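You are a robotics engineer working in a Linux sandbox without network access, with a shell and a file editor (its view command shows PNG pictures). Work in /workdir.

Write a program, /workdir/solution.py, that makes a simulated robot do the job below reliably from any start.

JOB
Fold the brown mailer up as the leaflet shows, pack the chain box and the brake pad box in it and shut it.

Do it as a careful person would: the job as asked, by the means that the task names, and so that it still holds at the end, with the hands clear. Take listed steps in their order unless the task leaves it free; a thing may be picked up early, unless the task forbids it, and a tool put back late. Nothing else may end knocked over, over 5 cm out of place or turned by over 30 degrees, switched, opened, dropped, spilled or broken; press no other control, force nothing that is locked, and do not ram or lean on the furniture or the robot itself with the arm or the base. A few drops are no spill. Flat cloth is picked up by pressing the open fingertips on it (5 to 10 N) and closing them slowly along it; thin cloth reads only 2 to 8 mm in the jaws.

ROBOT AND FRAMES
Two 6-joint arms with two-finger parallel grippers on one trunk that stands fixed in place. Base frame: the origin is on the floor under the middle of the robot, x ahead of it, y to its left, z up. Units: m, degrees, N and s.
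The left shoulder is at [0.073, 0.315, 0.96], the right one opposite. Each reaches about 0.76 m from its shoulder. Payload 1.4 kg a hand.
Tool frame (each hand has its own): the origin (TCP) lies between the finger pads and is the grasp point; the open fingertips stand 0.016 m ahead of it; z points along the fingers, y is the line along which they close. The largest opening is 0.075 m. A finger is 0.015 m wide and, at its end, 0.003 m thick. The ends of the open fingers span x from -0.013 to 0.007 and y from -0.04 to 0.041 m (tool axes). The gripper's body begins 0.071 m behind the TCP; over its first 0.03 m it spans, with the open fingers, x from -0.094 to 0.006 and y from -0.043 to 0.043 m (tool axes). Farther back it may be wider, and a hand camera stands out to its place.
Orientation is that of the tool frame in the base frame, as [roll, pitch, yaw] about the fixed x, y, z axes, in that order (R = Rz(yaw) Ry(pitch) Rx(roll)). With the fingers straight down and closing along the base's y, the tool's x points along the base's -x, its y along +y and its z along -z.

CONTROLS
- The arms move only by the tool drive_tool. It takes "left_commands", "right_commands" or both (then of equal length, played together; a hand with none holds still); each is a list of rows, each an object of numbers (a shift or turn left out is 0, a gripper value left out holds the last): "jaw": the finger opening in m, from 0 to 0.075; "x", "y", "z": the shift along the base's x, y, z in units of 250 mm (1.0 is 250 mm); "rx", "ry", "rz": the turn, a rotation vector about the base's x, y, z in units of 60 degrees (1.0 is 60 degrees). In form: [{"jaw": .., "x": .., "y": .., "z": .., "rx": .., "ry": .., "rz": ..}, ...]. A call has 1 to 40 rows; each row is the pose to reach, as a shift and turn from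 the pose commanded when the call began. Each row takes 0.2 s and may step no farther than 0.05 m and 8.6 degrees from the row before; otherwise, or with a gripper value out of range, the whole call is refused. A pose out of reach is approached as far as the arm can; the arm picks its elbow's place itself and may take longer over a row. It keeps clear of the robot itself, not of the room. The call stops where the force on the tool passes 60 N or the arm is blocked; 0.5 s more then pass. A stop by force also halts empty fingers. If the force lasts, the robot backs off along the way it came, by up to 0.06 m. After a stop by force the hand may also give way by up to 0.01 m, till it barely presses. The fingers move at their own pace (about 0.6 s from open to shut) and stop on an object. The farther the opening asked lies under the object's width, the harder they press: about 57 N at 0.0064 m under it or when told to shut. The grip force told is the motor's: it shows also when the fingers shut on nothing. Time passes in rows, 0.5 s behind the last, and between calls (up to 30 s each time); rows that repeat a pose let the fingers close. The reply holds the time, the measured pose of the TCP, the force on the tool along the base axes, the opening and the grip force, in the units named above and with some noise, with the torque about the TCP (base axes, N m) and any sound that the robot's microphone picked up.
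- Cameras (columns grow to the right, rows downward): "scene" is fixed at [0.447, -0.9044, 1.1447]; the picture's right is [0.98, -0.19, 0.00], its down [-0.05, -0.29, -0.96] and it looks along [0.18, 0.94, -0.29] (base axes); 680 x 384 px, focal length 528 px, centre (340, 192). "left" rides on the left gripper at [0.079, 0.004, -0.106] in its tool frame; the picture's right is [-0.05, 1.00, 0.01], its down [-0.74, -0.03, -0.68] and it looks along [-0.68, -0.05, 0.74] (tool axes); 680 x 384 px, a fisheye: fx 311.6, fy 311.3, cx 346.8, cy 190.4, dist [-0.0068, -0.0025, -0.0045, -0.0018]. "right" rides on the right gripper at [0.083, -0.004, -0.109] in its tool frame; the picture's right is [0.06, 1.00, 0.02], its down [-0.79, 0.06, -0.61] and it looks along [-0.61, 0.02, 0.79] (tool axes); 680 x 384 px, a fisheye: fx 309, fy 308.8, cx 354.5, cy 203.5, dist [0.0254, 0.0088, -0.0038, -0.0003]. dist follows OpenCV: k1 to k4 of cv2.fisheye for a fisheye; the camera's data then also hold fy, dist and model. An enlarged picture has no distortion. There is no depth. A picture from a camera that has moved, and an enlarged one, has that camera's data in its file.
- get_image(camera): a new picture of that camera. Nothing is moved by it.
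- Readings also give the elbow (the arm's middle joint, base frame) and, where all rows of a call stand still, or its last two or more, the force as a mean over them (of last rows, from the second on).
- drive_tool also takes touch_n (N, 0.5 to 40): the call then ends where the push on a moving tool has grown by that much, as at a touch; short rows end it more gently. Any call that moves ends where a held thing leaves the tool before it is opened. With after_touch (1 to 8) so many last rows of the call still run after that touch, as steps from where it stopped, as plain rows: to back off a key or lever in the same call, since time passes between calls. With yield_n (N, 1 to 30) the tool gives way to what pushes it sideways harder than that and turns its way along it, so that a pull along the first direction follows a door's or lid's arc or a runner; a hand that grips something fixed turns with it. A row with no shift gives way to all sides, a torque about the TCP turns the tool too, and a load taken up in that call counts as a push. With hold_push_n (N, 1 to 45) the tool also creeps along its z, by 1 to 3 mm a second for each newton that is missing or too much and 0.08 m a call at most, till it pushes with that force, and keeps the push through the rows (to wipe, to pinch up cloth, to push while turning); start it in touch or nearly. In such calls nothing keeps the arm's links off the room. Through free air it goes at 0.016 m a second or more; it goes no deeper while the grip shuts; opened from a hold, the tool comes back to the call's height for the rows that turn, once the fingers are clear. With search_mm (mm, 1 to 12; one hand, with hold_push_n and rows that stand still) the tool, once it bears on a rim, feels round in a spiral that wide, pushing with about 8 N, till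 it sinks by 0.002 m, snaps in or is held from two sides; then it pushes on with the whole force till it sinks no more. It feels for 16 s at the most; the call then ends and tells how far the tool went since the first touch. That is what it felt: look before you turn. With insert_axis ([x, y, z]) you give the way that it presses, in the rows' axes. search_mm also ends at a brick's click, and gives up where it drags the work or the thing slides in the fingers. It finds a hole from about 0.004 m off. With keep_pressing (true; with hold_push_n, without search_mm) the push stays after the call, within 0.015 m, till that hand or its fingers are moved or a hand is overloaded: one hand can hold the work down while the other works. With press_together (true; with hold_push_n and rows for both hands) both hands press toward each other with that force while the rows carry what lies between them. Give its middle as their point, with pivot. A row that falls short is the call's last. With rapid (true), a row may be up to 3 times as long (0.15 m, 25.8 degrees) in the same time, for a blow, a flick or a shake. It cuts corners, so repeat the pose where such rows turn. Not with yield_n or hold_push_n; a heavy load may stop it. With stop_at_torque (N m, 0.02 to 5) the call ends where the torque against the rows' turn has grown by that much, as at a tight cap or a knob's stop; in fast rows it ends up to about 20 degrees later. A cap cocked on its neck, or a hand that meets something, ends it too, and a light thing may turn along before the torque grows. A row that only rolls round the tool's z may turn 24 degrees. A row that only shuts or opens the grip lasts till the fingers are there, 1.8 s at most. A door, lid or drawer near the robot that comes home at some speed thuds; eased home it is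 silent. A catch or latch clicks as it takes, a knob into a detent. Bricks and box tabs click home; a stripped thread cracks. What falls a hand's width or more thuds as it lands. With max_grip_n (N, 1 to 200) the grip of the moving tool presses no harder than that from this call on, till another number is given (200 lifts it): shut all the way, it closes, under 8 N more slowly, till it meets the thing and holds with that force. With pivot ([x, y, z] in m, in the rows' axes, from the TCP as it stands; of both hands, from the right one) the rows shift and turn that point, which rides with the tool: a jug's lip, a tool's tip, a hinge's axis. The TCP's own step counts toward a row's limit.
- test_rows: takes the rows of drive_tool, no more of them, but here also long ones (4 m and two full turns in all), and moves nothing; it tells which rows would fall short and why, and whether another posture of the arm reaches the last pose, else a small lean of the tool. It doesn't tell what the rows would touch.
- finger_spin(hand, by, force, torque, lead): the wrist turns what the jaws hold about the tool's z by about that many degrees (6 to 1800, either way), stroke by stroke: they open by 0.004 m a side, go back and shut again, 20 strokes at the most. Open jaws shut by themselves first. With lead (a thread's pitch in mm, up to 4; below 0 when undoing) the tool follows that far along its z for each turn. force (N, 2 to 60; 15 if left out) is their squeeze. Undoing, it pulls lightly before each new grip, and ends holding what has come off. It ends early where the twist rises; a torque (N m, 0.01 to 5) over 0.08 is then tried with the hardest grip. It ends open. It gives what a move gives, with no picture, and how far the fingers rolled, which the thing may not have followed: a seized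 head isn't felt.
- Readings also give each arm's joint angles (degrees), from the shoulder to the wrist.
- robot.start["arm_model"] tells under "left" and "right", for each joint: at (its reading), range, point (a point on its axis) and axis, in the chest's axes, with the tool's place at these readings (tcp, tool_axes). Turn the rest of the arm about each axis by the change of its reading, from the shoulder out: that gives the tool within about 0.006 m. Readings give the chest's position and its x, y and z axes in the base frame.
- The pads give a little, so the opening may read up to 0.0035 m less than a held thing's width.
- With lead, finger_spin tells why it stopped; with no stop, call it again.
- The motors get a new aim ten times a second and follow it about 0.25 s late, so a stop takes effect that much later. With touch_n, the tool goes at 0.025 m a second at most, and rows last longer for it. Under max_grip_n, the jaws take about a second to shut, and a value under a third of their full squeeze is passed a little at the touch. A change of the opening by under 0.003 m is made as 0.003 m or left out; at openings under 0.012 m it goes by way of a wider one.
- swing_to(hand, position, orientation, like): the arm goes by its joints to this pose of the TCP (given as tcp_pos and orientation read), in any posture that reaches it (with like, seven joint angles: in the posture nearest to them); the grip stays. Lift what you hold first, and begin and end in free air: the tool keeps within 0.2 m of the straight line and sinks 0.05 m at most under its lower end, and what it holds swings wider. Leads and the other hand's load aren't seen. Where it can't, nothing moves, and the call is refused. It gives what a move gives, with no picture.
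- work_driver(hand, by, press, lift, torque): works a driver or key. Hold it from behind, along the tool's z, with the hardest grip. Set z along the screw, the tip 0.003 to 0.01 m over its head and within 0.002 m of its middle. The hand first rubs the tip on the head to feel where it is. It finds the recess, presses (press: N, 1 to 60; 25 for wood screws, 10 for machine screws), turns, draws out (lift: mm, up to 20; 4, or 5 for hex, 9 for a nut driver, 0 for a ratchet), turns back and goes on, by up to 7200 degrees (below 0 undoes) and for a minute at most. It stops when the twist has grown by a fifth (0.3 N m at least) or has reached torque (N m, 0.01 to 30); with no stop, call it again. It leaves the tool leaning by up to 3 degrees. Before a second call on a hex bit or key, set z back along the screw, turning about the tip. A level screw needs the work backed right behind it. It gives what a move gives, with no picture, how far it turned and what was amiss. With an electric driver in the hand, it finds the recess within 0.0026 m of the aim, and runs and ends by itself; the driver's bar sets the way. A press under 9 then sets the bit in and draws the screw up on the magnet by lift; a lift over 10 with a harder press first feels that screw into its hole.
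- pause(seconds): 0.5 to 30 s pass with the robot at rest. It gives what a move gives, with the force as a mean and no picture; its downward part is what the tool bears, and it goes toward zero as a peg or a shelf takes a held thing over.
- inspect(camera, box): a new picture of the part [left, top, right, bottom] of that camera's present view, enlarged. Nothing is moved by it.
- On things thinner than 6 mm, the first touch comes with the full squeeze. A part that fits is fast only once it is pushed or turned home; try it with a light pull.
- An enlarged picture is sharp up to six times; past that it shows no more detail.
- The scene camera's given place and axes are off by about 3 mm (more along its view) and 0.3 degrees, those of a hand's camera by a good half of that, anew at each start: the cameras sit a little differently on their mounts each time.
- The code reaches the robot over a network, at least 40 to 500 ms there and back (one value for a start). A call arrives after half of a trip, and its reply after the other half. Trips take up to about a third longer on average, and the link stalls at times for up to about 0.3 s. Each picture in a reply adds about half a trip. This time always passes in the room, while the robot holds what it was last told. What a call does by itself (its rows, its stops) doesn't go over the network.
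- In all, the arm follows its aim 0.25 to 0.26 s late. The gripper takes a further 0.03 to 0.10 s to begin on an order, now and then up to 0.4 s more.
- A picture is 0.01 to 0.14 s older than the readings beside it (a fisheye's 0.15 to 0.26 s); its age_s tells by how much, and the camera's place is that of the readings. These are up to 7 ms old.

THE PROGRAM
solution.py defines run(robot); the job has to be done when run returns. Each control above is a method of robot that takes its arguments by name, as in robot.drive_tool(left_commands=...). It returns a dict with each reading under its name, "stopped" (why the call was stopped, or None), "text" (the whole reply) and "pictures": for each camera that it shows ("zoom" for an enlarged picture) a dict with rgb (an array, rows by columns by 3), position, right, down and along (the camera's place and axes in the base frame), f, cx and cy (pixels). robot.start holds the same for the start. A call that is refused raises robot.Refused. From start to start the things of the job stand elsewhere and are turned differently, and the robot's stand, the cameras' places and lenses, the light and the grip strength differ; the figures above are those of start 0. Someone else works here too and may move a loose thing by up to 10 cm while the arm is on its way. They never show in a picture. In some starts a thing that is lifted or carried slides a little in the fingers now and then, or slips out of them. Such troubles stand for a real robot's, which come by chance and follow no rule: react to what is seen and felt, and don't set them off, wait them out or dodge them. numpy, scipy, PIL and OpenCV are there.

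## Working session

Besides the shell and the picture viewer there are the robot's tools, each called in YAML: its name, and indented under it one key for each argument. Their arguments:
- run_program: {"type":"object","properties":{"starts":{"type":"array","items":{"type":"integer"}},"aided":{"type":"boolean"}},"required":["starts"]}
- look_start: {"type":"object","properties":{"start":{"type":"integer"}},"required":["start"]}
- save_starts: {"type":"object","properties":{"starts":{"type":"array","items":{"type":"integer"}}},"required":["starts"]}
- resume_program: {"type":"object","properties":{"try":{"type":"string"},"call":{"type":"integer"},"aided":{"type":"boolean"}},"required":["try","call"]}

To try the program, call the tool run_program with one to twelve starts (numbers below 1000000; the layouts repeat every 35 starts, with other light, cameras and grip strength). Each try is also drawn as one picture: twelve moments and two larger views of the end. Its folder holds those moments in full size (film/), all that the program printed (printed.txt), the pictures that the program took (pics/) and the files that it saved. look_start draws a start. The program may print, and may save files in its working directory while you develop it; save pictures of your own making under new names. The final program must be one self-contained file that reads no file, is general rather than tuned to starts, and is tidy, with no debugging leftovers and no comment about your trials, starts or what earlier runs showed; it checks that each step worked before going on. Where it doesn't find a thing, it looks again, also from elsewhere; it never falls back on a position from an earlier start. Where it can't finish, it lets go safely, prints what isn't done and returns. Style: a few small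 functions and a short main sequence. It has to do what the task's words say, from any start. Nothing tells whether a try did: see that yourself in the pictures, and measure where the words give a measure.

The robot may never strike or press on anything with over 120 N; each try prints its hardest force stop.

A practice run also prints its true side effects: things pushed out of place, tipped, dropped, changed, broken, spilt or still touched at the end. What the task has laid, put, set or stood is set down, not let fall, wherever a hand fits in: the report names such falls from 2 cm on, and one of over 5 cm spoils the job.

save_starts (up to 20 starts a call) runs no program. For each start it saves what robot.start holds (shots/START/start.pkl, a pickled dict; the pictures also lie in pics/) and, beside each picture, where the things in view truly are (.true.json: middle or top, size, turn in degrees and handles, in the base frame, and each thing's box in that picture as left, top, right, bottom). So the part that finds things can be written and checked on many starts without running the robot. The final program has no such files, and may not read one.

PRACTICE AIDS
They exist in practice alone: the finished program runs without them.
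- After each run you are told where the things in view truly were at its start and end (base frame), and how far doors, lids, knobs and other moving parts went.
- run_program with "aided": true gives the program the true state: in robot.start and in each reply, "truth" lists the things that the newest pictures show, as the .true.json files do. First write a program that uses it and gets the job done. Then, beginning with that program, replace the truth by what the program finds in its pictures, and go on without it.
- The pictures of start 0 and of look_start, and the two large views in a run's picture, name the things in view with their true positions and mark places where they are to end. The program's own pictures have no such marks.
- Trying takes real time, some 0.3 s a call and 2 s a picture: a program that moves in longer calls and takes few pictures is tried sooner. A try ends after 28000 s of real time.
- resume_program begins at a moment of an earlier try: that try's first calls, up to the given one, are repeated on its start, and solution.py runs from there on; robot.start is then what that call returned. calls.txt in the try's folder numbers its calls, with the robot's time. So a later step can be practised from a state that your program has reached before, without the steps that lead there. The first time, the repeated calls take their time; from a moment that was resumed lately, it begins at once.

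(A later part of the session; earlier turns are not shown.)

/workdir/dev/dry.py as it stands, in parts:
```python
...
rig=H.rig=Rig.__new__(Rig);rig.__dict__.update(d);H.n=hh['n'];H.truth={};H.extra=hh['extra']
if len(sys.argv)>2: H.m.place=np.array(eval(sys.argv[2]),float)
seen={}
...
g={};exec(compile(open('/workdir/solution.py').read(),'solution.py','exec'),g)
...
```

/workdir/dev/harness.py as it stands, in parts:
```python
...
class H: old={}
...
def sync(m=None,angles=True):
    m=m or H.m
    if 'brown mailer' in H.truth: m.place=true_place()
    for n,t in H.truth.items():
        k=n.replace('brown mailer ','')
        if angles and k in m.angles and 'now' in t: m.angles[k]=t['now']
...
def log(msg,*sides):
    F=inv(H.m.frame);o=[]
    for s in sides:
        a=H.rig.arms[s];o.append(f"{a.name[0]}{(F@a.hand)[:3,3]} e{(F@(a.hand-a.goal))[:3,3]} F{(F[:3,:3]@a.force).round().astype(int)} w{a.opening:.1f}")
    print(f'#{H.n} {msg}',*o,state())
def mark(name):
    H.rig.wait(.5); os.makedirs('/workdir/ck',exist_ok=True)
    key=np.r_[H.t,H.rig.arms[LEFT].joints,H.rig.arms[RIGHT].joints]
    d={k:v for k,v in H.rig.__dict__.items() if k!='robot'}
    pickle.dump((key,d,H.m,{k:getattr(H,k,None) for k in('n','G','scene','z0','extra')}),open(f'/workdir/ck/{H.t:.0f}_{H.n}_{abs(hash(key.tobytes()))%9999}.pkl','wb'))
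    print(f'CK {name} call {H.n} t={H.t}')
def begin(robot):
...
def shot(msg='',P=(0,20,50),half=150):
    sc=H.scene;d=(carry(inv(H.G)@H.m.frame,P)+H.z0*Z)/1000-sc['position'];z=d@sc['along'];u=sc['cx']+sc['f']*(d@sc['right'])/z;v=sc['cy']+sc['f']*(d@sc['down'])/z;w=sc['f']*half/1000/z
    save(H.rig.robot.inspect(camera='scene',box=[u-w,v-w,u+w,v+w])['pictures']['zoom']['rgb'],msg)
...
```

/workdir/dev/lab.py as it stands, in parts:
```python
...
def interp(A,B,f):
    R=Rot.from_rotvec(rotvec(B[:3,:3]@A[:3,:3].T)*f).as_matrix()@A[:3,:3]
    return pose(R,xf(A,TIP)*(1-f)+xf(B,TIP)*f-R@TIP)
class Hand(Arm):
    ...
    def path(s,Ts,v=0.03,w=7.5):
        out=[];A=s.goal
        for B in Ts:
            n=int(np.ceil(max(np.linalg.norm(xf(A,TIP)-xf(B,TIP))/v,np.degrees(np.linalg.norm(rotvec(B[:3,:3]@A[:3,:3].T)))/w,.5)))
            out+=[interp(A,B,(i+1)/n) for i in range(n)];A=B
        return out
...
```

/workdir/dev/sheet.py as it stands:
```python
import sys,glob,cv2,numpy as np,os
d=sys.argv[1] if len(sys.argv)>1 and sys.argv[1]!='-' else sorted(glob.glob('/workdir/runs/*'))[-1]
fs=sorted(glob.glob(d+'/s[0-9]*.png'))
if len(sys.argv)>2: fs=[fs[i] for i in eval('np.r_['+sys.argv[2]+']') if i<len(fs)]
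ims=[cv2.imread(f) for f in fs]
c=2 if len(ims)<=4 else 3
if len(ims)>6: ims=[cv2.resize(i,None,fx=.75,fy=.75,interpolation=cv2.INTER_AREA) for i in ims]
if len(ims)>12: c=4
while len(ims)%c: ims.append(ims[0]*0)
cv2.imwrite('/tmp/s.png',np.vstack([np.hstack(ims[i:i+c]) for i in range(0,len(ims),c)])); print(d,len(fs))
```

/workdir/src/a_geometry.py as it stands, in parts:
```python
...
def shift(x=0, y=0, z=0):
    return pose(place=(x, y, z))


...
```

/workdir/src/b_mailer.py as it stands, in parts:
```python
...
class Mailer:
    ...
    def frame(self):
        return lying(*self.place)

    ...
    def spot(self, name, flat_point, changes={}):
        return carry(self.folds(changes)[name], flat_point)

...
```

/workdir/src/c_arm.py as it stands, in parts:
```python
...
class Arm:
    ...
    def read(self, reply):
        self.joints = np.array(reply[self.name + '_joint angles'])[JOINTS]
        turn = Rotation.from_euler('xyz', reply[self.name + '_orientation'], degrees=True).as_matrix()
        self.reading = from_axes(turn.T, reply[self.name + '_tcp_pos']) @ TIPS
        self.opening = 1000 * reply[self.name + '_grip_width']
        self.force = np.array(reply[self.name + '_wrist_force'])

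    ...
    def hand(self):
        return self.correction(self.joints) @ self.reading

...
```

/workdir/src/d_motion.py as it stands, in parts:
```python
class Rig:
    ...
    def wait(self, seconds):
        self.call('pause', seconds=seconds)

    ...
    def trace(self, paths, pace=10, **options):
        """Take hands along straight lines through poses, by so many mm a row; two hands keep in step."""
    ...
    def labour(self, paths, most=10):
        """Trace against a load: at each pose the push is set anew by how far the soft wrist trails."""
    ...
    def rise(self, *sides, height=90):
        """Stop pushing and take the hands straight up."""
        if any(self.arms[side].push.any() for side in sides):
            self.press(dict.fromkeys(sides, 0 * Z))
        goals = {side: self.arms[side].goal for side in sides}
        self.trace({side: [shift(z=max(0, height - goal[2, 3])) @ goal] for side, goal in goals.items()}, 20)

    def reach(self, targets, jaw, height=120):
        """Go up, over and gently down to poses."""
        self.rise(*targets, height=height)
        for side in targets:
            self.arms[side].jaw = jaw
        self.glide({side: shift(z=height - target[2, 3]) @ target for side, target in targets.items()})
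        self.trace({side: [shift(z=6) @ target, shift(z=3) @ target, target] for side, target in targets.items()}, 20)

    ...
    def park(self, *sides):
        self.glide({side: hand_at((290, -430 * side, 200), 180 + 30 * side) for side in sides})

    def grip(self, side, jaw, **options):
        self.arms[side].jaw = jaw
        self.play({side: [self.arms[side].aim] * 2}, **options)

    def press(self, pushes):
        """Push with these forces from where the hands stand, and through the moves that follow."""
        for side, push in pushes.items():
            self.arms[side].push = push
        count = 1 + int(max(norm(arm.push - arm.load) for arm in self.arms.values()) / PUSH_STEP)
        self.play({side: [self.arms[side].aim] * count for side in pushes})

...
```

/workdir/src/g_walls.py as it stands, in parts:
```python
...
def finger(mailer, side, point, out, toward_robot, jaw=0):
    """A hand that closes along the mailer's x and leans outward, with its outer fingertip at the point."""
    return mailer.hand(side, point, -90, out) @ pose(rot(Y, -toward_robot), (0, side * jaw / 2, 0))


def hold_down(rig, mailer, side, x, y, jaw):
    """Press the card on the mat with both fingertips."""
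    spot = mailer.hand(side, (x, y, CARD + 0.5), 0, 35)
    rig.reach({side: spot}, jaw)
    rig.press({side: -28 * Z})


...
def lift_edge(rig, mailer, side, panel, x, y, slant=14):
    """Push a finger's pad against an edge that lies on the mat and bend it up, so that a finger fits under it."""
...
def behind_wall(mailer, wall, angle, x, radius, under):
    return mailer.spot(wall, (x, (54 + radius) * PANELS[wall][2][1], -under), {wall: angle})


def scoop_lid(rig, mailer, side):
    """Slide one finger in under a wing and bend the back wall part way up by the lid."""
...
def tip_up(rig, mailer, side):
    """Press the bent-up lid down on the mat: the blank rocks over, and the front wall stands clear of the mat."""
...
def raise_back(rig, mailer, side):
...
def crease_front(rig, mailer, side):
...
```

View /tmp/s.png

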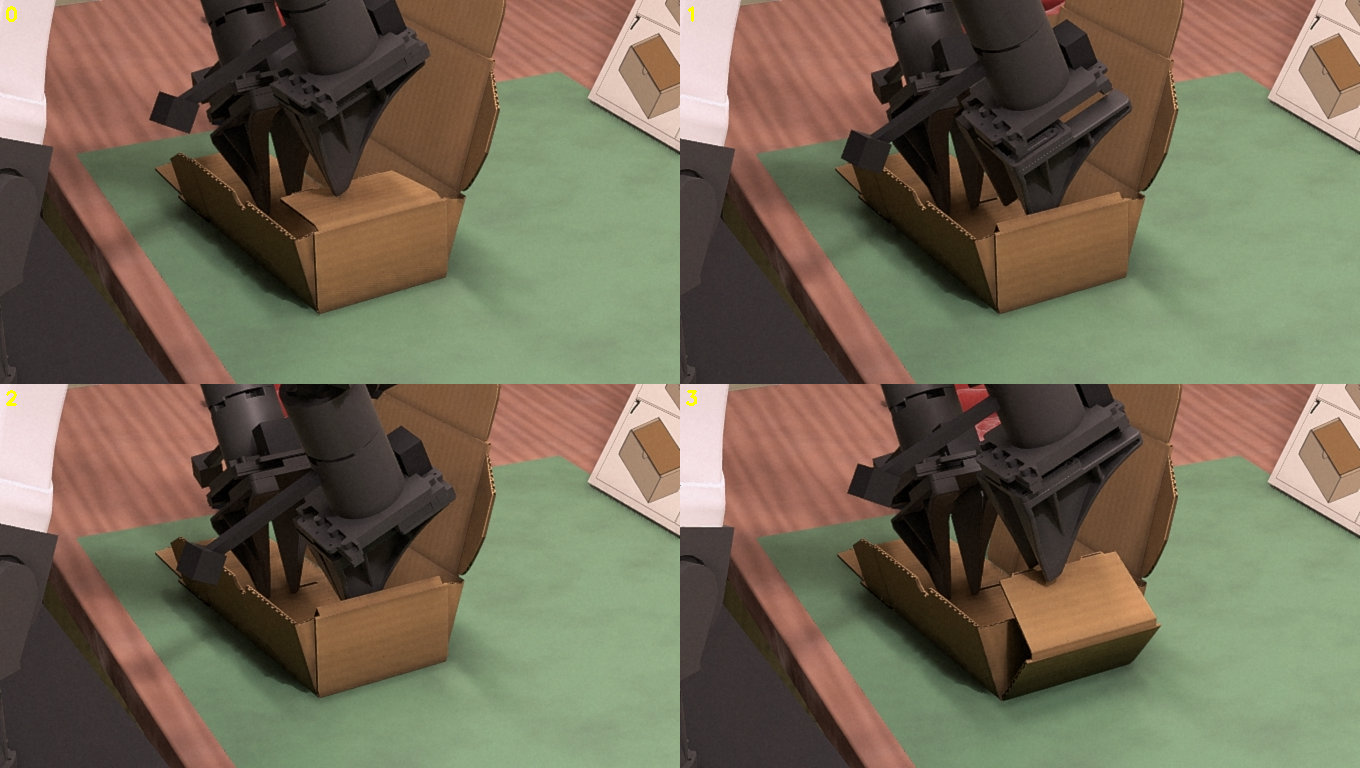

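```bash
cd /workdir; cat > src/h_sides.py <<'EOF'
def ear_pose(mailer, side, wall, ear, angle):
    way = PANELS[wall][2][1]
    flat_point = (129, way * np.interp(angle, (10, 60, 130), (66, 82, 79)), np.interp(angle, (0, 70), (-6, -4)))
    point = mailer.spot(ear[RIGHT], flat_point, {ear[RIGHT]: angle, wall: np.interp(angle, (0, 30), (80, 88))})
    if wall == BACK:
        return mailer.hand(side, point, -90, 55, np.interp(angle, (-15, 35, 125), (-10, -50, -70)))
    return mailer.hand(side, point, 0, 44, np.interp(angle, (0, 100), (-45, 0)))


def fold_ear(rig, mailer, side, wall, ear):
    at = lambda angle: ear_pose(mailer, side, wall, ear, angle)
    arc = [at(angle) for angle in (-15, 10, 35, 60, 85, 110, 130)]
    rig.reach({side: shift(*mailer.frame[:3, 0] * 30 * side) @ arc[0]}, 0, 90)
    rig.labour({side: arc}, 5)
    rig.wait(5)
    rig.arms[side].push = 0 * Z
    rig.trace({side: [at(105), at(85), at(50), shift(*mailer.frame[:3, 0] * 45 * side) @ at(35)]})
    log('ear')


def raise_side(rig, mailer, side):
    def at(x, z, lean):
        return finger(mailer, side, (x, 0, z), lean, 14, 40)

    rig.reach({side: at(228, -0.5, 10)}, 40, 90)
    rig.trace({side: [at(223.4, -0.5, 10)]}, 1.5)
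    rig.press({side: mailer.frame[:3, :3] @ (-6 * side, 0, -2)})
    rig.trace({side: [at(222, 15, 10), at(217, 32, 12)]}, 2)
    rig.arms[side].push = mailer.frame[:3, :3] @ (-4 * side, 0, 0)
    rig.trace({side: [at(208, 42, 25)]}, 3)
    rig.labour({side: [at(185, 50, 40), at(160, 75, 40), at(125, 95, 30), at(85, 102, 10), at(70, 100, 0)]}, 6)
    shot()
    rig.arms[side].push = 0 * Z
    rig.trace({side: [at(125, 100, 10), at(190, 100, 20)]})
    log('up')


def roll_in(rig, mailer, side):
    def at(outer, rolled, under, lean):
        point = mailer.spot(INNER[RIGHT], (203, -10, -under), {OUTER[RIGHT]: outer, RIM[RIGHT]: rolled / 2, INNER[RIGHT]: rolled / 2})
        return finger(mailer, side, point, lean, 22, -62)

    def astride(jaw, z, x=96):
        return finger(mailer, side, (x, -10, z), 0, 22, jaw)

    rig.reach({side: at(30, 10, 8, 30)}, 62, 140)
    rig.labour({side: [at(*stage) for stage in ((60, 15, 4, 30), (90, 25, 4, 20), (92, 60, 3, 10), (92, 90, 0, 0), (92, 110, 0, 0))]}, 6)
    shot()
    rig.arms[side].push = -3 * Z
    for jaw, z in ((52, 48), (46, 38), (38, 30), (30, 26), (22, 26), (14, 26)):
        rig.arms[side].jaw = jaw
        rig.trace({side: [astride(jaw, z, max(96, jaw + 50))]}, 5)
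    rig.arms[side].push = 0 * Z
    rig.grip(side, 0, max_grip_n=20)
    log('sq', side)
    shot()
    rig.grip(side, 16)
    log('op', side)
    mark('squeezed')
    rig.trace({side: [astride(16, 10, 98)]}, 3)
    log('deep', side)
    shot()
    rig.rise(side)
    log('end')
    shot()

EOF
cat > solution.py <<'EOF'
import sys;sys.path.insert(0,'/workdir/dev')
from harness import *
def run(robot):
    rig,m=begin(robot);L,R=rig.arms[LEFT],rig.arms[RIGHT];rig.talk=0
    sync(angles=False);raise_side(rig,m,RIGHT)
    mark('raised')
    sync(angles=False);roll_in(rig,m,RIGHT)
    mark('rolled')
EOF
python dev/dry.py 193 "(392,-31,-88)"
```

```text
calls 224
```

resume_program:
  try: "044_start1"
  call: 193
  aided: true

```text
start 1: the program ran to its end; ended at 448 s after 39 calls; force stops 0; side effects: wm box is still touched; picture: runs/045_start1/film.png
truly, at the start (base frame, m): brown mailer middle [0.404, -0.023, 0.743], turned -88.0 degrees; chain box middle [0.486, 0.253, 0.751], turned 136.0 degrees; brown mailer inside top [0.408, -0.022, 0.744], turned -88.0 degrees; brake pad box middle [0.362, -0.309, 0.75], turned 136.0 degrees; brown mailer left front ear middle [0.315, 0.088, 0.743], turned to -0.0 degrees (shut 90.0, open 0.0); brown mailer right front ear middle [0.324, -0.14, 0.743], turned to -0.0 degrees (shut 90.0, open 0.0); brown mailer right wall top middle [0.41, -0.182, 0.743], turned to 0.0 degrees (shut 90.0, open 0.0); brown mailer right inner wall middle [0.411, -0.217, 0.743], turned to 0.0 degrees (shut 90.0, open 0.0); brown mailer left outer wall middle [0.399, 0.102, 0.743], turned to -0.0 degrees (shut 90.0, open 0.0); brown mailer right outer wall middle [0.409, -0.147, 0.743], turned to -0.0 degrees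 (shut 90.0, open 0.0); brown mailer left wall top middle [0.398, 0.137, 0.743], turned to 0.0 degrees (shut 90.0, open 0.0); brown mailer front wall middle [0.319, -0.026, 0.743], turned to 0.0 degrees (shut 90.0, open 0.0); brown mailer left inner wall middle [0.396, 0.171, 0.743], turned to 0.0 degrees (shut 90.0, open 0.0); brown mailer left back ear middle [0.483, 0.094, 0.743], turned to 0.0 degrees (shut 90.0, open 0.0); brown mailer right back ear middle [0.492, -0.133, 0.743], turned to 0.0 degrees (shut 90.0, open 0.0); brown mailer back wall middle [0.489, -0.019, 0.743], turned to -0.0 degrees (shut 90.0, open 0.0)
truly, at the end (base frame, m): brown mailer middle [0.4, -0.027, 0.743], turned -87.0 degrees; chain box middle [0.486, 0.253, 0.751], turned 136.0 degrees; brown mailer inside top [0.404, -0.026, 0.744], turned -87.0 degrees; brake pad box middle [0.362, -0.309, 0.75], turned 136.0 degrees; brown mailer left outer wall middle [0.394, 0.098, 0.743], turned to 0.0 degrees (shut 90.0, open 0.0); brown mailer left front ear middle [0.332, 0.084, 0.772], turned to -1.1 degrees (shut 90.0, open 0.0); brown mailer right front ear middle [0.366, -0.125, 0.778], turned to 74.0 degrees (shut 90.0, open 0.0); brown mailer left back ear middle [0.458, 0.09, 0.771], turned to -1.2 degrees (shut 90.0, open 0.0); brown mailer left wall top middle [0.392, 0.133, 0.743], turned to -0.0 degrees (shut 90.0, open 0.0); brown mailer right back ear middle [0.447, -0.123, 0.778], turned to 69.6 degrees (shut 90.0, open 0.0); brown mailer right lid wing middle [0.485, -0.126, 0.856], turned to 24.5 degrees (shut 90.0, open 0.0); brown mailer front wall middle [0.338, -0.03, 0.773], turned to 75.6 degrees (shut 90.0, open 0.0); brown mailer back wall middle [0.464, -0.023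, 0.773], turned to 71.8 degrees (shut 90.0, open 0.0); brown mailer right outer wall middle [0.406, -0.152, 0.743], turned to 0.0 degrees (shut 90.0, open 0.0); brown mailer left inner wall middle [0.39, 0.167, 0.743], turned to 0.0 degrees (shut 90.0, open 0.0); brown mailer right wall top middle [0.408, -0.186, 0.743], turned to 4.4 degrees (shut 90.0, open 0.0)
truly, parts that move: brown mailer left front ear turns from 90 (shut) to 0 (open) degrees: -0 at the start, -1.1 to -0 on the way, -1.1 at the end; brown mailer right front ear turns from 90 (shut) to 0 (open) degrees: -0 at the start, -1.1 to 127.6 on the way, 74 at the end; brown mailer right wall top turns from 90 (shut) to 0 (open) degrees: 0 at the start, 0 to 16.6 on the way, 4.4 at the end; brown mailer right inner wall turns from 90 (shut) to 0 (open) degrees: 0 at the start, 0 to 67.4 on the way, 33.5 at the end; brown mailer left outer wall turns from 90 (shut) to 0 (open) degrees: -0 at the start, -0 to -0 on the way, 0 at the end; brown mailer right outer wall turns from 90 (shut) to 0 (open) degrees: -0 at the start, -0 to 6.7 on the way, 0 at the end; brown mailer left wall top turns from 90 (shut) to 0 (open) degrees: 0 at the start, 0 to 0 on the way, -0 at the end; brown mailer front wall turns from 90 (shut) to 0 (open) degrees: 0 at the start, 0 to 85.4 on the way, 75.6 at the end
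resume mismatch 0.0
#207 up M[-2.   0.1  0. ] bw=72 fw=76 lbe=-1 lfe=-1 rbe=70 rfe=74 riw=34 rlw=24 rwt=4
CK raised call 208 t=417.7
#224 sq r[ 90.1 -12.7  24.6] e[ 1.  -2.6 -1.4] F[-2  1  1] w2.3 M[0. 0. 0.] bw=72 fw=76 lbe=-1 lfe=-1 rbe=70 rfe=90 riw=34 rwt=4
#226 op r[ 89.8 -12.1  25.2] e[ 0.7 -2.  -0.8] F[0 1 0] w16.4 M[0. 0. 0.] bw=72 fw=76 lbe=-1 lfe=-1 rbe=70 rfe=82 riw=34 rwt=4
CK squeezed call 227 t=442.8
#228 deep r[90.9 -9.7 10.7] e[0.9 0.3 0.7] F[1 0 0] w16.4 M[0. 0. 0.] bw=72 fw=76 lbe=-1 lfe=-1 rbe=70 rfe=81 riw=34 rwt=4
#230 end M[0. 0. 0.] bw=72 fw=76 lbe=-1 lfe=-1 rbe=70 rfe=74 rlw=24 rwt=4
CK rolled call 232 t=447.9
```

```bash
cd /workdir; cut -d' ' -f1,3- runs/045_start1/trace.txt | sed -n '4,58p'; python dev/sheet.py - 1:5
```

```text
#197 R[207 0 4] e[3 0 1] w40 | 
#198 R[200 -1 5] e[-3 -1 2] p[-6 0 -2] w41 | 
#199 R[196 -1 35] e[-2 -1 -2] p[-6 0 -2] w41 | riw=9 rwt=9 row=4
#200 R[192 -1 50] e[2 -1 -1] p[-4 0 0] w41 | riw=14 rwt=15
#201 L[-79 -10 -6] e[-8 -9 -10] p[0 0 -28] w24 R[164 0 72] e[-6 0 9] p[-4 0 0] w40 | M[392 -29 -87] riw=62 rwt=9 row=-0
#202 R[142 0 88] e[-3 0 0] p[-4 0 -2] w40 | riw=67 rwt=17 row=7
#203 R[102 -5 106] e[-6 -5 1] p[-4 0 -2] w40 | row=0 riw=34
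#204 R[56 4 106] e[-9 4 1] p[-3 1 -3] w40 | 
#205 R[45 0 98] e[-5 0 -2] p[-2 0 -3] w40 | 
#206 | 
#207 R[173 0 107] e[1 0 1] w40 | rwt=4
#208 | 
#209 L[-77 -10 -6] e[-8 -9 -10] p[0 0 -28] w24 R[174 -1 138] e[1 -1 -2] w40 | 
#210 R[218 -9 138] e[1 1 -2] w62 | 
#211 R[218 -9 38] e[1 1 -1] w62 | 
#212 R[172 -10 84] e[2 0 0] w62 | 
#213 R[109 -10 100] e[0 0 1] w62 | 
#214 R[83 -10 89] e[-2 0 1] p[-1 0 0] w62 | 
#215 R[77 -10 70] e[-1 0 1] w62 | 
#216 R[80 -11 54] e[1 -1 -1] p[0 0 -1] w62 | 
#217 | 
#218 R[80 -16 45] e[4 -6 -3] p[0 0 -3] w52 | 
#219 R[77 -16 36] e[4 -6 -2] p[0 0 -3] w46 | rfe=78
#220 R[81 -16 27] e[4 -6 -3] p[0 0 -3] w38 | rfe=80
#221 R[84 -16 23] e[3 -6 -3] p[0 0 -3] w30 | 
#222 R[89 -16 21] e[4 -6 -5] p[0 0 -3] w22 | 
#223 R[93 -17 21] e[4 -7 -5] p[0 0 -3] w14 | 
#224 R[90 -13 25] e[1 -3 -1] w2 | rfe=90
#225 | 
#226 R[90 -12 25] e[1 -2 -1] w16 | rfe=82
#227 | 
#228 R[91 -10 11] e[1 0 1] w16 | 
#229 | 
#230 R[91 -9 89] e[1 1 -1] w16 | rfe=74
#231 | 
#232 | 
/workdir/runs/045_start1 4
```

View /tmp/s.png

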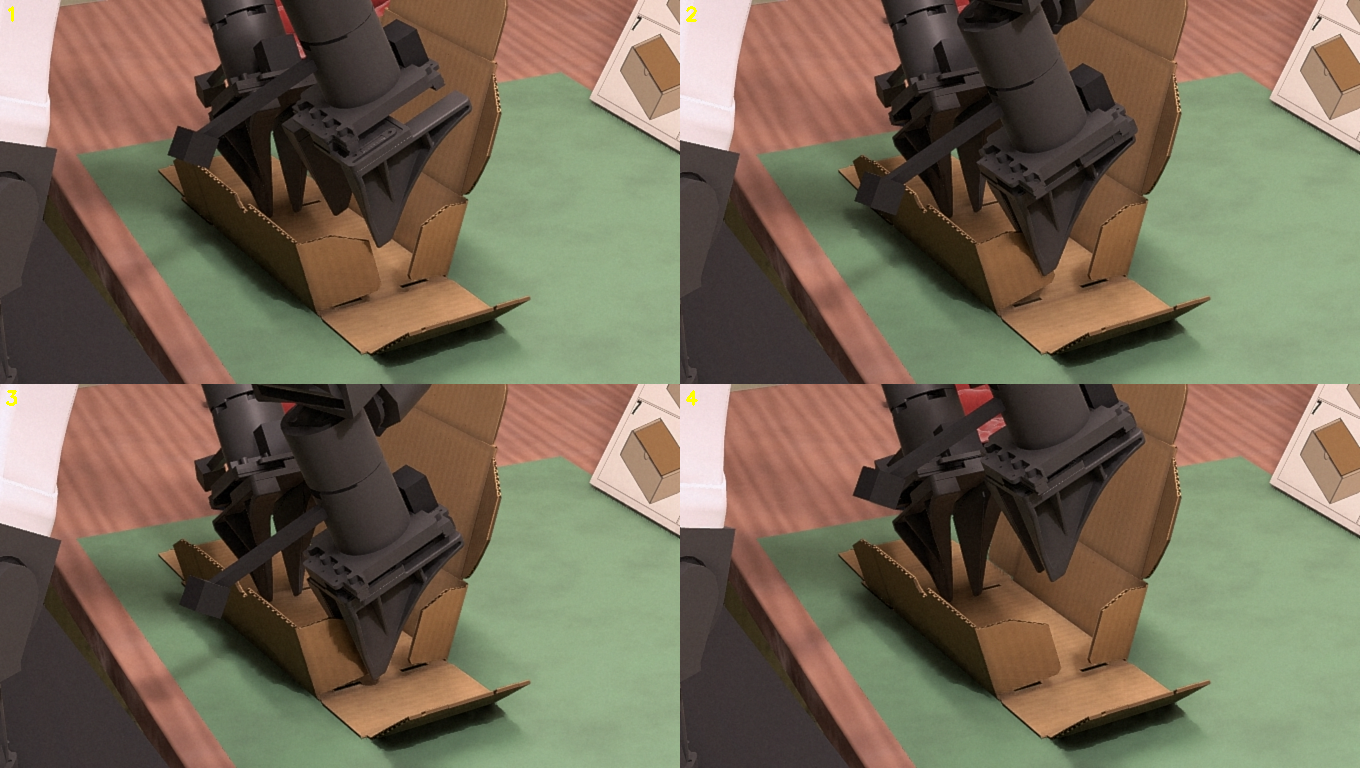

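```bash
cd /workdir; python - <<'EOF'
s=open('src/h_sides.py').read()
a=s.index('def raise_side');b=s.index("    shot()\n    rig.arms[side].push = -3")
s=s[:a]+'''def raise_side(rig, mailer, side):
    def at(x, z, lean):
        return finger(mailer, side, (x, 0, z), lean, 14, 40)

    rig.reach({side: at(228, -0.5, 10)}, 40, 90)
    rig.trace({side: [at(223.4, -0.5, 10)]}, 1.5)
    rig.press({side: mailer.frame[:3, :3] @ (-6 * side, 0, -2)})
    rig.trace({side: [at(222, 15, 10), at(217, 30, 12)]}, 2)
    rig.arms[side].push = mailer.frame[:3, :3] @ (-4 * side, 0, 0)
    rig.trace({side: [at(208, 36, 25), at(197, 40, 30)]}, 3)
    rig.arms[side].push = 0 * Z
    rig.trace({side: [at(250, 20, 35)]})
    log('up')


def roll_in(rig, mailer, side):
    def at(outer, rolled, x, lean, jaw=0):
        point = mailer.spot(INNER[RIGHT], (x, -10, -4), {OUTER[RIGHT]: outer, RIM[RIGHT]: rolled / 2, INNER[RIGHT]: rolled / 2})
        return finger(mailer, side, point, lean, 22, -jaw)

    def astride(jaw, z, x=96):
        return finger(mailer, side, (x, -10, z), 0, 22, jaw)

    rig.arms[side].jaw = 0
    rig.trace({side: [finger(mailer, side, (x, -10, 5), 50, 22) for x in (235, 200)]})
    rig.labour({side: [at(10, 25, 192, 50), at(30, 35, 195, 45), at(55, 35, 198, 40), at(80, 35, 203, 25)]}, 6)
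    rig.arms[side].jaw = 62
    rig.trace({side: [at(80, 35, 203, 25, 62)]}, 12)
    rig.labour({side: [at(92, 60, 205, 10, 62), at(92, 90, 205, 0, 62), at(92, 115, 205, 0, 62)]}, 6)
'''+s[b:]
open('src/h_sides.py','w').write(s)
EOF
python dev/dry.py 193 "(392,-31,-88)"
```

```text
calls 220
```

resume_program:
  try: "044_start1"
  call: 193
  aided: true

```text
start 1: the program crashed; ended at 435 s after 28 calls; force stops 0; side effects: wm box is still touched; wm box right side is still touched; wm box right inner is still touched; picture: runs/046_start1/film.png
truly, at the start (base frame, m): brown mailer middle [0.404, -0.023, 0.743], turned -88.0 degrees; chain box middle [0.486, 0.253, 0.751], turned 136.0 degrees; brown mailer inside top [0.408, -0.022, 0.744], turned -88.0 degrees; brake pad box middle [0.362, -0.309, 0.75], turned 136.0 degrees; brown mailer left front ear middle [0.315, 0.088, 0.743], turned to -0.0 degrees (shut 90.0, open 0.0); brown mailer right front ear middle [0.324, -0.14, 0.743], turned to -0.0 degrees (shut 90.0, open 0.0); brown mailer right wall top middle [0.41, -0.182, 0.743], turned to 0.0 degrees (shut 90.0, open 0.0); brown mailer right inner wall middle [0.411, -0.217, 0.743], turned to 0.0 degrees (shut 90.0, open 0.0); brown mailer left outer wall middle [0.399, 0.102, 0.743], turned to -0.0 degrees (shut 90.0, open 0.0); brown mailer right outer wall middle [0.409, -0.147, 0.743], turned to -0.0 degrees (shut 90.0, open 0.0); brown mailer left wall top middle [0.398, 0.137, 0.743], turned to 0.0 degrees (shut 90.0, open 0.0); brown mailer front wall middle [0.319, -0.026, 0.743], turned to 0.0 degrees (shut 90.0, open 0.0); brown mailer left inner wall middle [0.396, 0.171, 0.743], turned to 0.0 degrees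 (shut 90.0, open 0.0); brown mailer left back ear middle [0.483, 0.094, 0.743], turned to 0.0 degrees (shut 90.0, open 0.0); brown mailer right back ear middle [0.492, -0.133, 0.743], turned to 0.0 degrees (shut 90.0, open 0.0); brown mailer back wall middle [0.489, -0.019, 0.743], turned to -0.0 degrees (shut 90.0, open 0.0)
truly, at the end (base frame, m): brown mailer middle [0.401, -0.02, 0.743], turned -86.0 degrees; chain box middle [0.486, 0.253, 0.751], turned 136.0 degrees; brown mailer inside top [0.405, -0.02, 0.744], turned -86.0 degrees; brake pad box middle [0.362, -0.309, 0.75], turned 136.0 degrees; brown mailer right inner wall middle [0.406, -0.097, 0.782], turned to 112.3 degrees (shut 90.0, open 0.0); brown mailer right outer wall middle [0.407, -0.113, 0.775], turned to 89.5 degrees (shut 90.0, open 0.0); brown mailer right front ear middle [0.37, -0.112, 0.778], turned to 89.4 degrees (shut 90.0, open 0.0); brown mailer right wall top middle [0.407, -0.111, 0.808], turned to 44.6 degrees (shut 90.0, open 0.0); brown mailer left outer wall middle [0.393, 0.105, 0.743], turned to 0.0 degrees (shut 90.0, open 0.0); brown mailer right back ear middle [0.448, -0.107, 0.779], turned to 89.3 degrees (shut 90.0, open 0.0); brown mailer left front ear middle [0.333, 0.089, 0.772], turned to -1.1 degrees (shut 90.0, open 0.0); brown mailer left back ear middle [0.457, 0.098, 0.771], turned to -1.2 degrees (shut 90.0, open 0.0); brown mailer left wall top middle [0.391, 0.14, 0.743], turned to -0.0 degrees (shut 90.0, open 0.0); brown mailer front wall middle [0.34, -0.024, 0.773], turned to 76.7 degrees (shut 90.0, open 0.0); brown mailer back wall middle [0.465, -0.016, 0.773], turned to 72.0 degrees (shut 90.0, open 0.0); brown mailer left inner wall middle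 [0.389, 0.174, 0.743], turned to 0.0 degrees (shut 90.0, open 0.0)
truly, parts that move: brown mailer left front ear turns from 90 (shut) to 0 (open) degrees: -0 at the start, -1.1 to -0 on the way, -1.1 at the end; brown mailer right front ear turns from 90 (shut) to 0 (open) degrees: -0 at the start, -0 to 102.4 on the way, 89.4 at the end; brown mailer right wall top turns from 90 (shut) to 0 (open) degrees: 0 at the start, 0 to 60.4 on the way, 44.6 at the end; brown mailer right inner wall turns from 90 (shut) to 0 (open) degrees: 0 at the start, 0 to 118.1 on the way, 112.3 at the end; brown mailer left outer wall turns from 90 (shut) to 0 (open) degrees: -0 at the start, -0 to -0 on the way, 0 at the end; brown mailer right outer wall turns from 90 (shut) to 0 (open) degrees: -0 at the start, -0 to 93.2 on the way, 89.5 at the end; brown mailer left wall top turns from 90 (shut) to 0 (open) degrees: 0 at the start, 0 to 0 on the way, -0 at the end; brown mailer front wall turns from 90 (shut) to 0 (open) degrees: 0 at the start, 0 to 76.7 on the way, 76.7 at the end
resume mismatch 0.0
#201 up M[-1.   0.1  0. ] bw=72 fw=76 lbe=-1 lfe=-1 rfe=74 riw=4 rwt=2
CK raised call 202 t=407.6
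#219 sq r[77.5 -8.9 29.7] e[-11.5   1.1   3.7] F[-3  0  9] w21.8 M[-7.9  1.4  1. ] bw=72 fw=76 lbe=-1 lfe=-1 rbe=89 rfe=90 riw=114 row=90 rwt=45
  >>#221 right hand out of reach, approached as far as the arm can: row 1 (row 1: the arm can't take that pose from this posture; short by 0.0 m and 4.0 degrees)
Traceback (most recent call last):
  File "solution.py", line 7, in run
    sync(angles=False);roll_in(rig,m,RIGHT)
                       ~~~~~~~^^^^^^^^^^^^^
  File "/workdir/src/h_sides.py", line 59, in roll_in
    rig.grip(side, 16)
    ~~~~~~~~^^^^^^^^^^
  File "/workdir/src/d_motion.py", line 109, in grip
    self.play({side: [self.arms[side].aim] * 2}, **options)
    ~~~~~~~~~^^^^^^^^^^^^^^^^^^^^^^^^^^^^^^^^^^^^^^^^^^^^^^
  File "/workdir/src/d_motion.py", line 37, in play
    raise Trouble('a move fell short (%s)' % (reply['stopped'] or 'out of reach'))
harness.Trouble: a move fell short (out of reach)
```

```bash
cd /workdir; cut -d' ' -f1,3- runs/046_start1/trace.txt | grep -v '^#[0-9]* | $' | sed -n '4,58p'; python dev/sheet.py - 0:4
```

```text
#198 R[203 0 4] e[-1 0 1] p[-6 0 -2] w41 | 
#199 R[196 0 34] e[-1 0 0] p[-6 0 -2] w41 | riw=9 rwt=9 row=4
#200 R[191 0 45] e[11 0 -5] p[-4 0 0] w41 | riw=18 rwt=16 row=-0
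#201 R[233 -1 30] e[-1 -1 -2] w40 | riw=4 rwt=2
#203 R[217 -10 1] e[17 0 -4] w0 | 
#204 L[-83 -10 -6] e[-13 -9 -10] p[0 0 -28] w24 R[211 -4 10] e[23 6 -17] w0 | M[394 -23 -86] riw=8 rwt=6
#205 R[159 -16 74] e[-12 -6 9] p[-5 -1 3] w0 | riw=14 rwt=13 row=36
#206 R[132 -10 101] e[-5 0 6] p[-3 0 2] w0 | row=56 rfe=78 rbe=75
#207 R[86 -9 113] e[-6 1 4] p[-2 0 1] w0 | rfe=86 row=80 rbe=86
#208 R[115 -11 98] e[-5 -1 3] p[-2 0 1] w62 | 
#209 R[83 -11 92] e[0 -1 3] p[-2 0 1] w62 | riw=21 rwt=23 rfe=102 row=93 rbe=99
#210 R[71 -11 75] e[-4 0 1] p[-2 0 0] w62 | rwt=56 riw=23 rbe=104
#211 R[73 -10 56] e[-4 0 2] p[-1 0 0] w62 | rwt=60 riw=47
#213 R[76 -10 48] e[0 0 0] p[0 0 -3] w52 | rwt=55 riw=73 rfe=94 row=90 rbe=96
#214 R[71 -10 37] e[-2 0 -1] p[0 0 -3] w46 | riw=86 rwt=51 rfe=89 row=88 rbe=89
#215 R[71 -10 31] e[-6 1 1] p[0 0 -3] w38 | riw=96 rwt=48
#216 R[74 -9 28] e[-7 1 2] p[0 0 -3] w31 | riw=106 rwt=43
#217 R[76 -9 29] e[-9 1 3] p[0 0 -3] w25 | riw=114 rwt=41
#218 R[79 -9 29] e[-10 1 3] p[0 0 -3] w20 | riw=118 row=90 rwt=43
#219 R[78 -9 30] e[-12 1 4] w22 | riw=114 rwt=45
#221 R[75 -10 31] e[-14 1 5] w23 | 
/workdir/runs/046_start1 2
```

View /tmp/s.png

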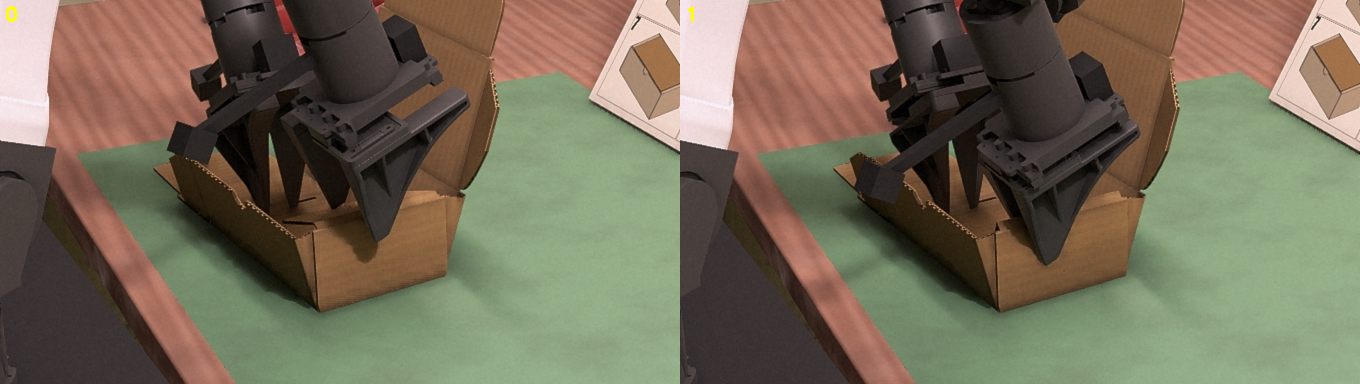

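```bash
cd /workdir
cat > solution.py <<'EOF'
import sys;sys.path.insert(0,'/workdir/dev')
from harness import *
def run(robot):
    rig,m=begin(robot);L,R=rig.arms[LEFT],rig.arms[RIGHT];rig.talk=0
    side=RIGHT;mailer=m
    sync(angles=False);log('s',LEFT,RIGHT)
    arc = [mailer.hand(side, behind_wall(mailer, FRONT, angle, 45, 50, np.interp(angle, (10, 30, 90), (5, 12, 3))), 0, 42, np.interp(angle, (50, 130), (-65, -25)))
           for angle in (70, 85, 100, 115, 130, 143, 148)]
    fw=lambda:H.truth['brown mailer front wall']['now'] if 'brown mailer front wall' in H.truth else None
    for n in (0,2,5):
        rig.labour({side: arc + arc[-1:]}, 10)
        a=fw()
        for _ in range(n): rig.wait(30)
        b=fw()
        R.push=0*Z;rig.trace({side:arc[::-1]})
        print(n,a,b,fw(),H.t)
    rig.wait(30);print(fw())
    rig.wait(30);print(fw())
EOF
python dev/dry.py 124
```

```text
calls 133Traceback (most recent call last):
  File "/workdir/dev/dry.py", line 29, in <module>
    try: g['run'](None)
         ~~~~~~~~^^^^^^
  File "solution.py", line 16, in run
    print(n,a,b,fw(),H.t)
                     ^^^
AttributeError: type object 'H' has no attribute 't'
```

resume_program:
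  try: "042_start1"
  call: 124
  aided: true

```text
start 1: the program ran to its end; ended at 532 s after 36 calls; force stops 0; side effects: wm box is still touched; picture: runs/047_start1/film.png
truly, at the start (base frame, m): brown mailer middle [0.404, -0.023, 0.743], turned -88.0 degrees; chain box middle [0.486, 0.253, 0.751], turned 136.0 degrees; brown mailer inside top [0.408, -0.022, 0.744], turned -88.0 degrees; brake pad box middle [0.362, -0.309, 0.75], turned 136.0 degrees; brown mailer left front ear middle [0.315, 0.088, 0.743], turned to -0.0 degrees (shut 90.0, open 0.0); brown mailer right front ear middle [0.324, -0.14, 0.743], turned to -0.0 degrees (shut 90.0, open 0.0); brown mailer right wall top middle [0.41, -0.182, 0.743], turned to 0.0 degrees (shut 90.0, open 0.0); brown mailer right inner wall middle [0.411, -0.217, 0.743], turned to 0.0 degrees (shut 90.0, open 0.0); brown mailer left outer wall middle [0.399, 0.102, 0.743], turned to -0.0 degrees (shut 90.0, open 0.0); brown mailer right outer wall middle [0.409, -0.147, 0.743], turned to -0.0 degrees (shut 90.0, open 0.0); brown mailer left wall top middle [0.398, 0.137, 0.743], turned to 0.0 degrees (shut 90.0, open 0.0); brown mailer front wall middle [0.319, -0.026, 0.743], turned to 0.0 degrees (shut 90.0, open 0.0); brown mailer left inner wall middle [0.396, 0.171, 0.743], turned to 0.0 degrees (shut 90.0, open 0.0); brown mailer left back ear middle [0.483, 0.094, 0.743], turned to 0.0 degrees (shut 90.0, open 0.0); brown mailer right back ear middle [0.492, -0.133, 0.743], turned to 0.0 degrees (shut 90.0, open 0.0); brown mailer back wall middle [0.489, -0.019, 0.743], turned to -0.0 degrees (shut 90.0, open 0.0)
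truly, at the end (base frame, m): brown mailer middle [0.411, -0.023, 0.743], turned -87.0 degrees; chain box middle [0.486, 0.253, 0.751], turned 136.0 degrees; brown mailer inside top [0.415, -0.022, 0.744], turned -87.0 degrees; brake pad box middle [0.362, -0.309, 0.75], turned 136.0 degrees; brown mailer back wall middle [0.494, -0.018, 0.754], turned to 21.3 degrees (shut 90.0, open 0.0); brown mailer front wall middle [0.354, -0.026, 0.774], turned to 85.8 degrees (shut 90.0, open 0.0); brown mailer right front ear middle [0.358, -0.139, 0.773], turned to -9.0 degrees (shut 90.0, open 0.0); brown mailer right back ear middle [0.499, -0.131, 0.754], turned to -0.0 degrees (shut 90.0, open 0.0); brown mailer left back ear middle [0.486, 0.096, 0.754], turned to -0.0 degrees (shut 90.0, open 0.0); brown mailer right outer wall middle [0.418, -0.147, 0.743], turned to 0.0 degrees (shut 90.0, open 0.0); brown mailer lid middle [0.572, -0.013, 0.785], turned to -0.1 degrees (shut 90.0, open 0.0); brown mailer left outer wall middle [0.403, 0.102, 0.743], turned to 0.0 degrees (shut 90.0, open 0.0); brown mailer left front ear middle [0.344, 0.087, 0.773], turned to -9.0 degrees (shut 90.0, open 0.0); brown mailer right wall top middle [0.42, -0.182, 0.743], turned to -0.0 degrees (shut 90.0, open 0.0); brown mailer left wall top middle [0.401, 0.137, 0.743], turned to 0.0 degrees (shut 90.0, open 0.0); brown mailer right lid wing middle [0.575, -0.117, 0.792], turned to 20.3 degrees (shut 90.0, open 0.0)
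truly, parts that move: brown mailer left front ear turns from 90 (shut) to 0 (open) degrees: -0 at the start, -20.6 to -0 on the way, -9 at the end; brown mailer right front ear turns from 90 (shut) to 0 (open) degrees: -0 at the start, -20.6 to -0 on the way, -9 at the end; brown mailer right wall top turns from 90 (shut) to 0 (open) degrees: 0 at the start, 0 to 0 on the way, -0 at the end; brown mailer right inner wall turns from 90 (shut) to 0 (open) degrees: 0 at the start, 0 to 0 on the way, 0 at the end; brown mailer left outer wall turns from 90 (shut) to 0 (open) degrees: -0 at the start, -0 to 0.7 on the way, 0 at the end; brown mailer right outer wall turns from 90 (shut) to 0 (open) degrees: -0 at the start, -0 to 0.8 on the way, 0 at the end; brown mailer left wall top turns from 90 (shut) to 0 (open) degrees: 0 at the start, 0 to 0 on the way, 0 at the end; brown mailer front wall turns from 90 (shut) to 0 (open) degrees: 0 at the start, 0 to 143.8 on the way, 85.8 at the end
resume mismatch 0.0
#124 s l[ 3.2 24.9 -9.3] e[ -6.4  -7.1 -12.8] F[ 2  3 28] w25.7 r[ 46.7 -95.5 130. ] e[1.9 1.2 0. ] F[ 0  0 -1] w0.0 M[ 0. -0.  0.] bw=21 fw=83 lfe=-1 rfe=-1 rlw=20
0 142.8 142.8 84.2 232.8
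2 143.7 143.7 85.8 306.0
5 142.6 142.5 85.8 471.1
85.8
85.8
```

```bash
cd /workdir; cat runs/042_start1/solution.py; cat > solution.py <<'EOF'
import sys;sys.path.insert(0,'/workdir/dev')
import harness
from harness import *
def run(robot):
    rig,m=begin(robot);L,R=rig.arms[LEFT],rig.arms[RIGHT];rig.talk=0
    harness.log=harness.shot=lambda *a,**k:None
    rig.park(RIGHT)
    mark('flat')
    hold_down(rig,m,LEFT,10,10,60)
    sync(angles=False);scoop_lid(rig,m,RIGHT);log('scooped')
    rig.rise(LEFT,height=140);rig.trace({LEFT:[m.hand(LEFT,(150,0,140),0,35)]},30)
    sync(angles=False);tip_up(rig,m,RIGHT)
    sync(angles=False);crease_front(rig,m,RIGHT);log('front')
    rig.rise(RIGHT,height=140)
    sync(angles=False);raise_back(rig,m,RIGHT);log('back')
    mark('walls')
EOF
python dev/dry.py 66
```

```text
import sys;sys.path.insert(0,'/workdir/dev')
from harness import *
def run(robot):
    rig,m=begin(robot);L,R=rig.arms[LEFT],rig.arms[RIGHT];rig.talk=0
    tip_up(rig,m,RIGHT)
    crease_front(rig,m,RIGHT)
    rig.rise(RIGHT,height=130);mark('front')
    sync(angles=False);raise_back(rig,m,RIGHT)
    hold_down(rig,m,LEFT,70,0,24)
    mark('walls')
calls 66Traceback (most recent call last):
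  File "/workdir/dev/dry.py", line 29, in <module>
    try: g['run'](None)
         ~~~~~~~~^^^^^^
  File "solution.py", line 7, in run
    rig.park(RIGHT)
    ~~~~~~~~^^^^^^^
  File "/workdir/src/d_motion.py", line 105, in park
    self.glide({side: hand_at((290, -430 * side, 200), 180 + 30 * side) for side in sides})
    ~~~~~~~~~~^^^^^^^^^^^^^^^^^^^^^^^^^^^^^^^^^^^^^^^^^^^^^^^^^^^^^^^^^^^^^^^^^^^^^^^^^^^^^
  File "/workdir/src/d_motion.py", line 78, in glide
    self.play(tracks)
    ~~~~~~~~~^^^^^^^^
  File "/workdir/src/d_motion.py", line 27, in play
    arm.step_to(track[min(row, len(track) - 1)])
    ~~~~~~~~~~~^^^^^^^^^^^^^^^^^^^^^^^^^^^^^^^^^
  File "/workdir/dev/dry.py", line 17, in step_to
    _step(a,aim);a.joints=aim;a.reading=shift(*.8*a.load)@a.chain(aim)[0];a.opening=max(a.jaw,getattr(H,'held',0))
    ~~~~~^^^^^^^
  File "/workdir/src/c_arm.py", line 83, in step_to
    self.load = self.load + (self.push - self.load) / max(1, norm(self.push - self.load) / PUSH_STEP)
                ^^^^^^^^^
AttributeError: 'Arm' object has no attribute 'load'
```

```bash
cd /workdir; sed -i "s/^if len(sys.argv)>2: H.m.place/H.t=0\nfor a in rig.arms.values():\n    if not hasattr(a,'push'): a.push=a.load=np.zeros(3)\nif len(sys.argv)>2: H.m.place/" dev/dry.py; python dev/dry.py 66; cat runs/036_start1/solution.py | tail -8
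```

```text
run:12/tip_up:70/rise:87 right J3 -5
run:13/crease_front:103/reach:91 right J3 -5
run:13/crease_front:103/reach:94 right arms -17
run:13/crease_front:103/reach:95 right platform -15
run:13/crease_front:104/trace:57 right platform -11
run:13/crease_front:108/labour:62 right platform -9
calls 151
    tip_up(rig,m,RIGHT);rig.talk=1
    crease_front(rig,m,RIGHT)
    rig.rise(RIGHT,height=130)
    hold_down(rig,m,LEFT,150,0,75)
    mark('front')
    sync(angles=False);raise_back(rig,m,RIGHT)
    rig.rise(LEFT,RIGHT);log('end');shot()
    mark('walls')
```

```bash
cd /workdir; cp solution.py dev/seq_walls.py; cat > solution.py <<'EOF'
import sys;sys.path.insert(0,'/workdir/dev')
import harness
from harness import *
def run(robot):
    rig,m=begin(robot);L,R=rig.arms[LEFT],rig.arms[RIGHT];rig.talk=0
    harness.log=harness.shot=lambda *a,**k:None
    rig.park(RIGHT)
    mark('flat')
    hold_down(rig,m,LEFT,40,0,60)
    sync(angles=False)
    lift_edge(rig,m,RIGHT,FRONT_EAR,139.4,-80)
    n='brown mailer right front ear';g=lambda:H.truth.get(n,{}).get('now')
    a=g()
    R.jaw=0
    arc=[finger(m,RIGHT,m.spot(FRONT_EAR[1],(129,-78,-4),{FRONT_EAR[1]:t}),l,10) for t,l in((12,50),(40,50),(70,35),(100,20),(130,10))]
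    rig.trace({RIGHT:[finger(m,RIGHT,(160,-78,6),50,10)]})
    rig.labour({RIGHT:arc},5);rig.wait(20);b=g()
    R.push=0*Z;rig.trace({RIGHT:arc[:0:-1]})
    print('ear',a,b,g())
EOF
python dev/dry.py 66
```

```text
ear None None None
run:11/lift_edge:36/reach:95 right platform -1
run:11/lift_edge:37/trace:57 right platform -1
calls 88
```

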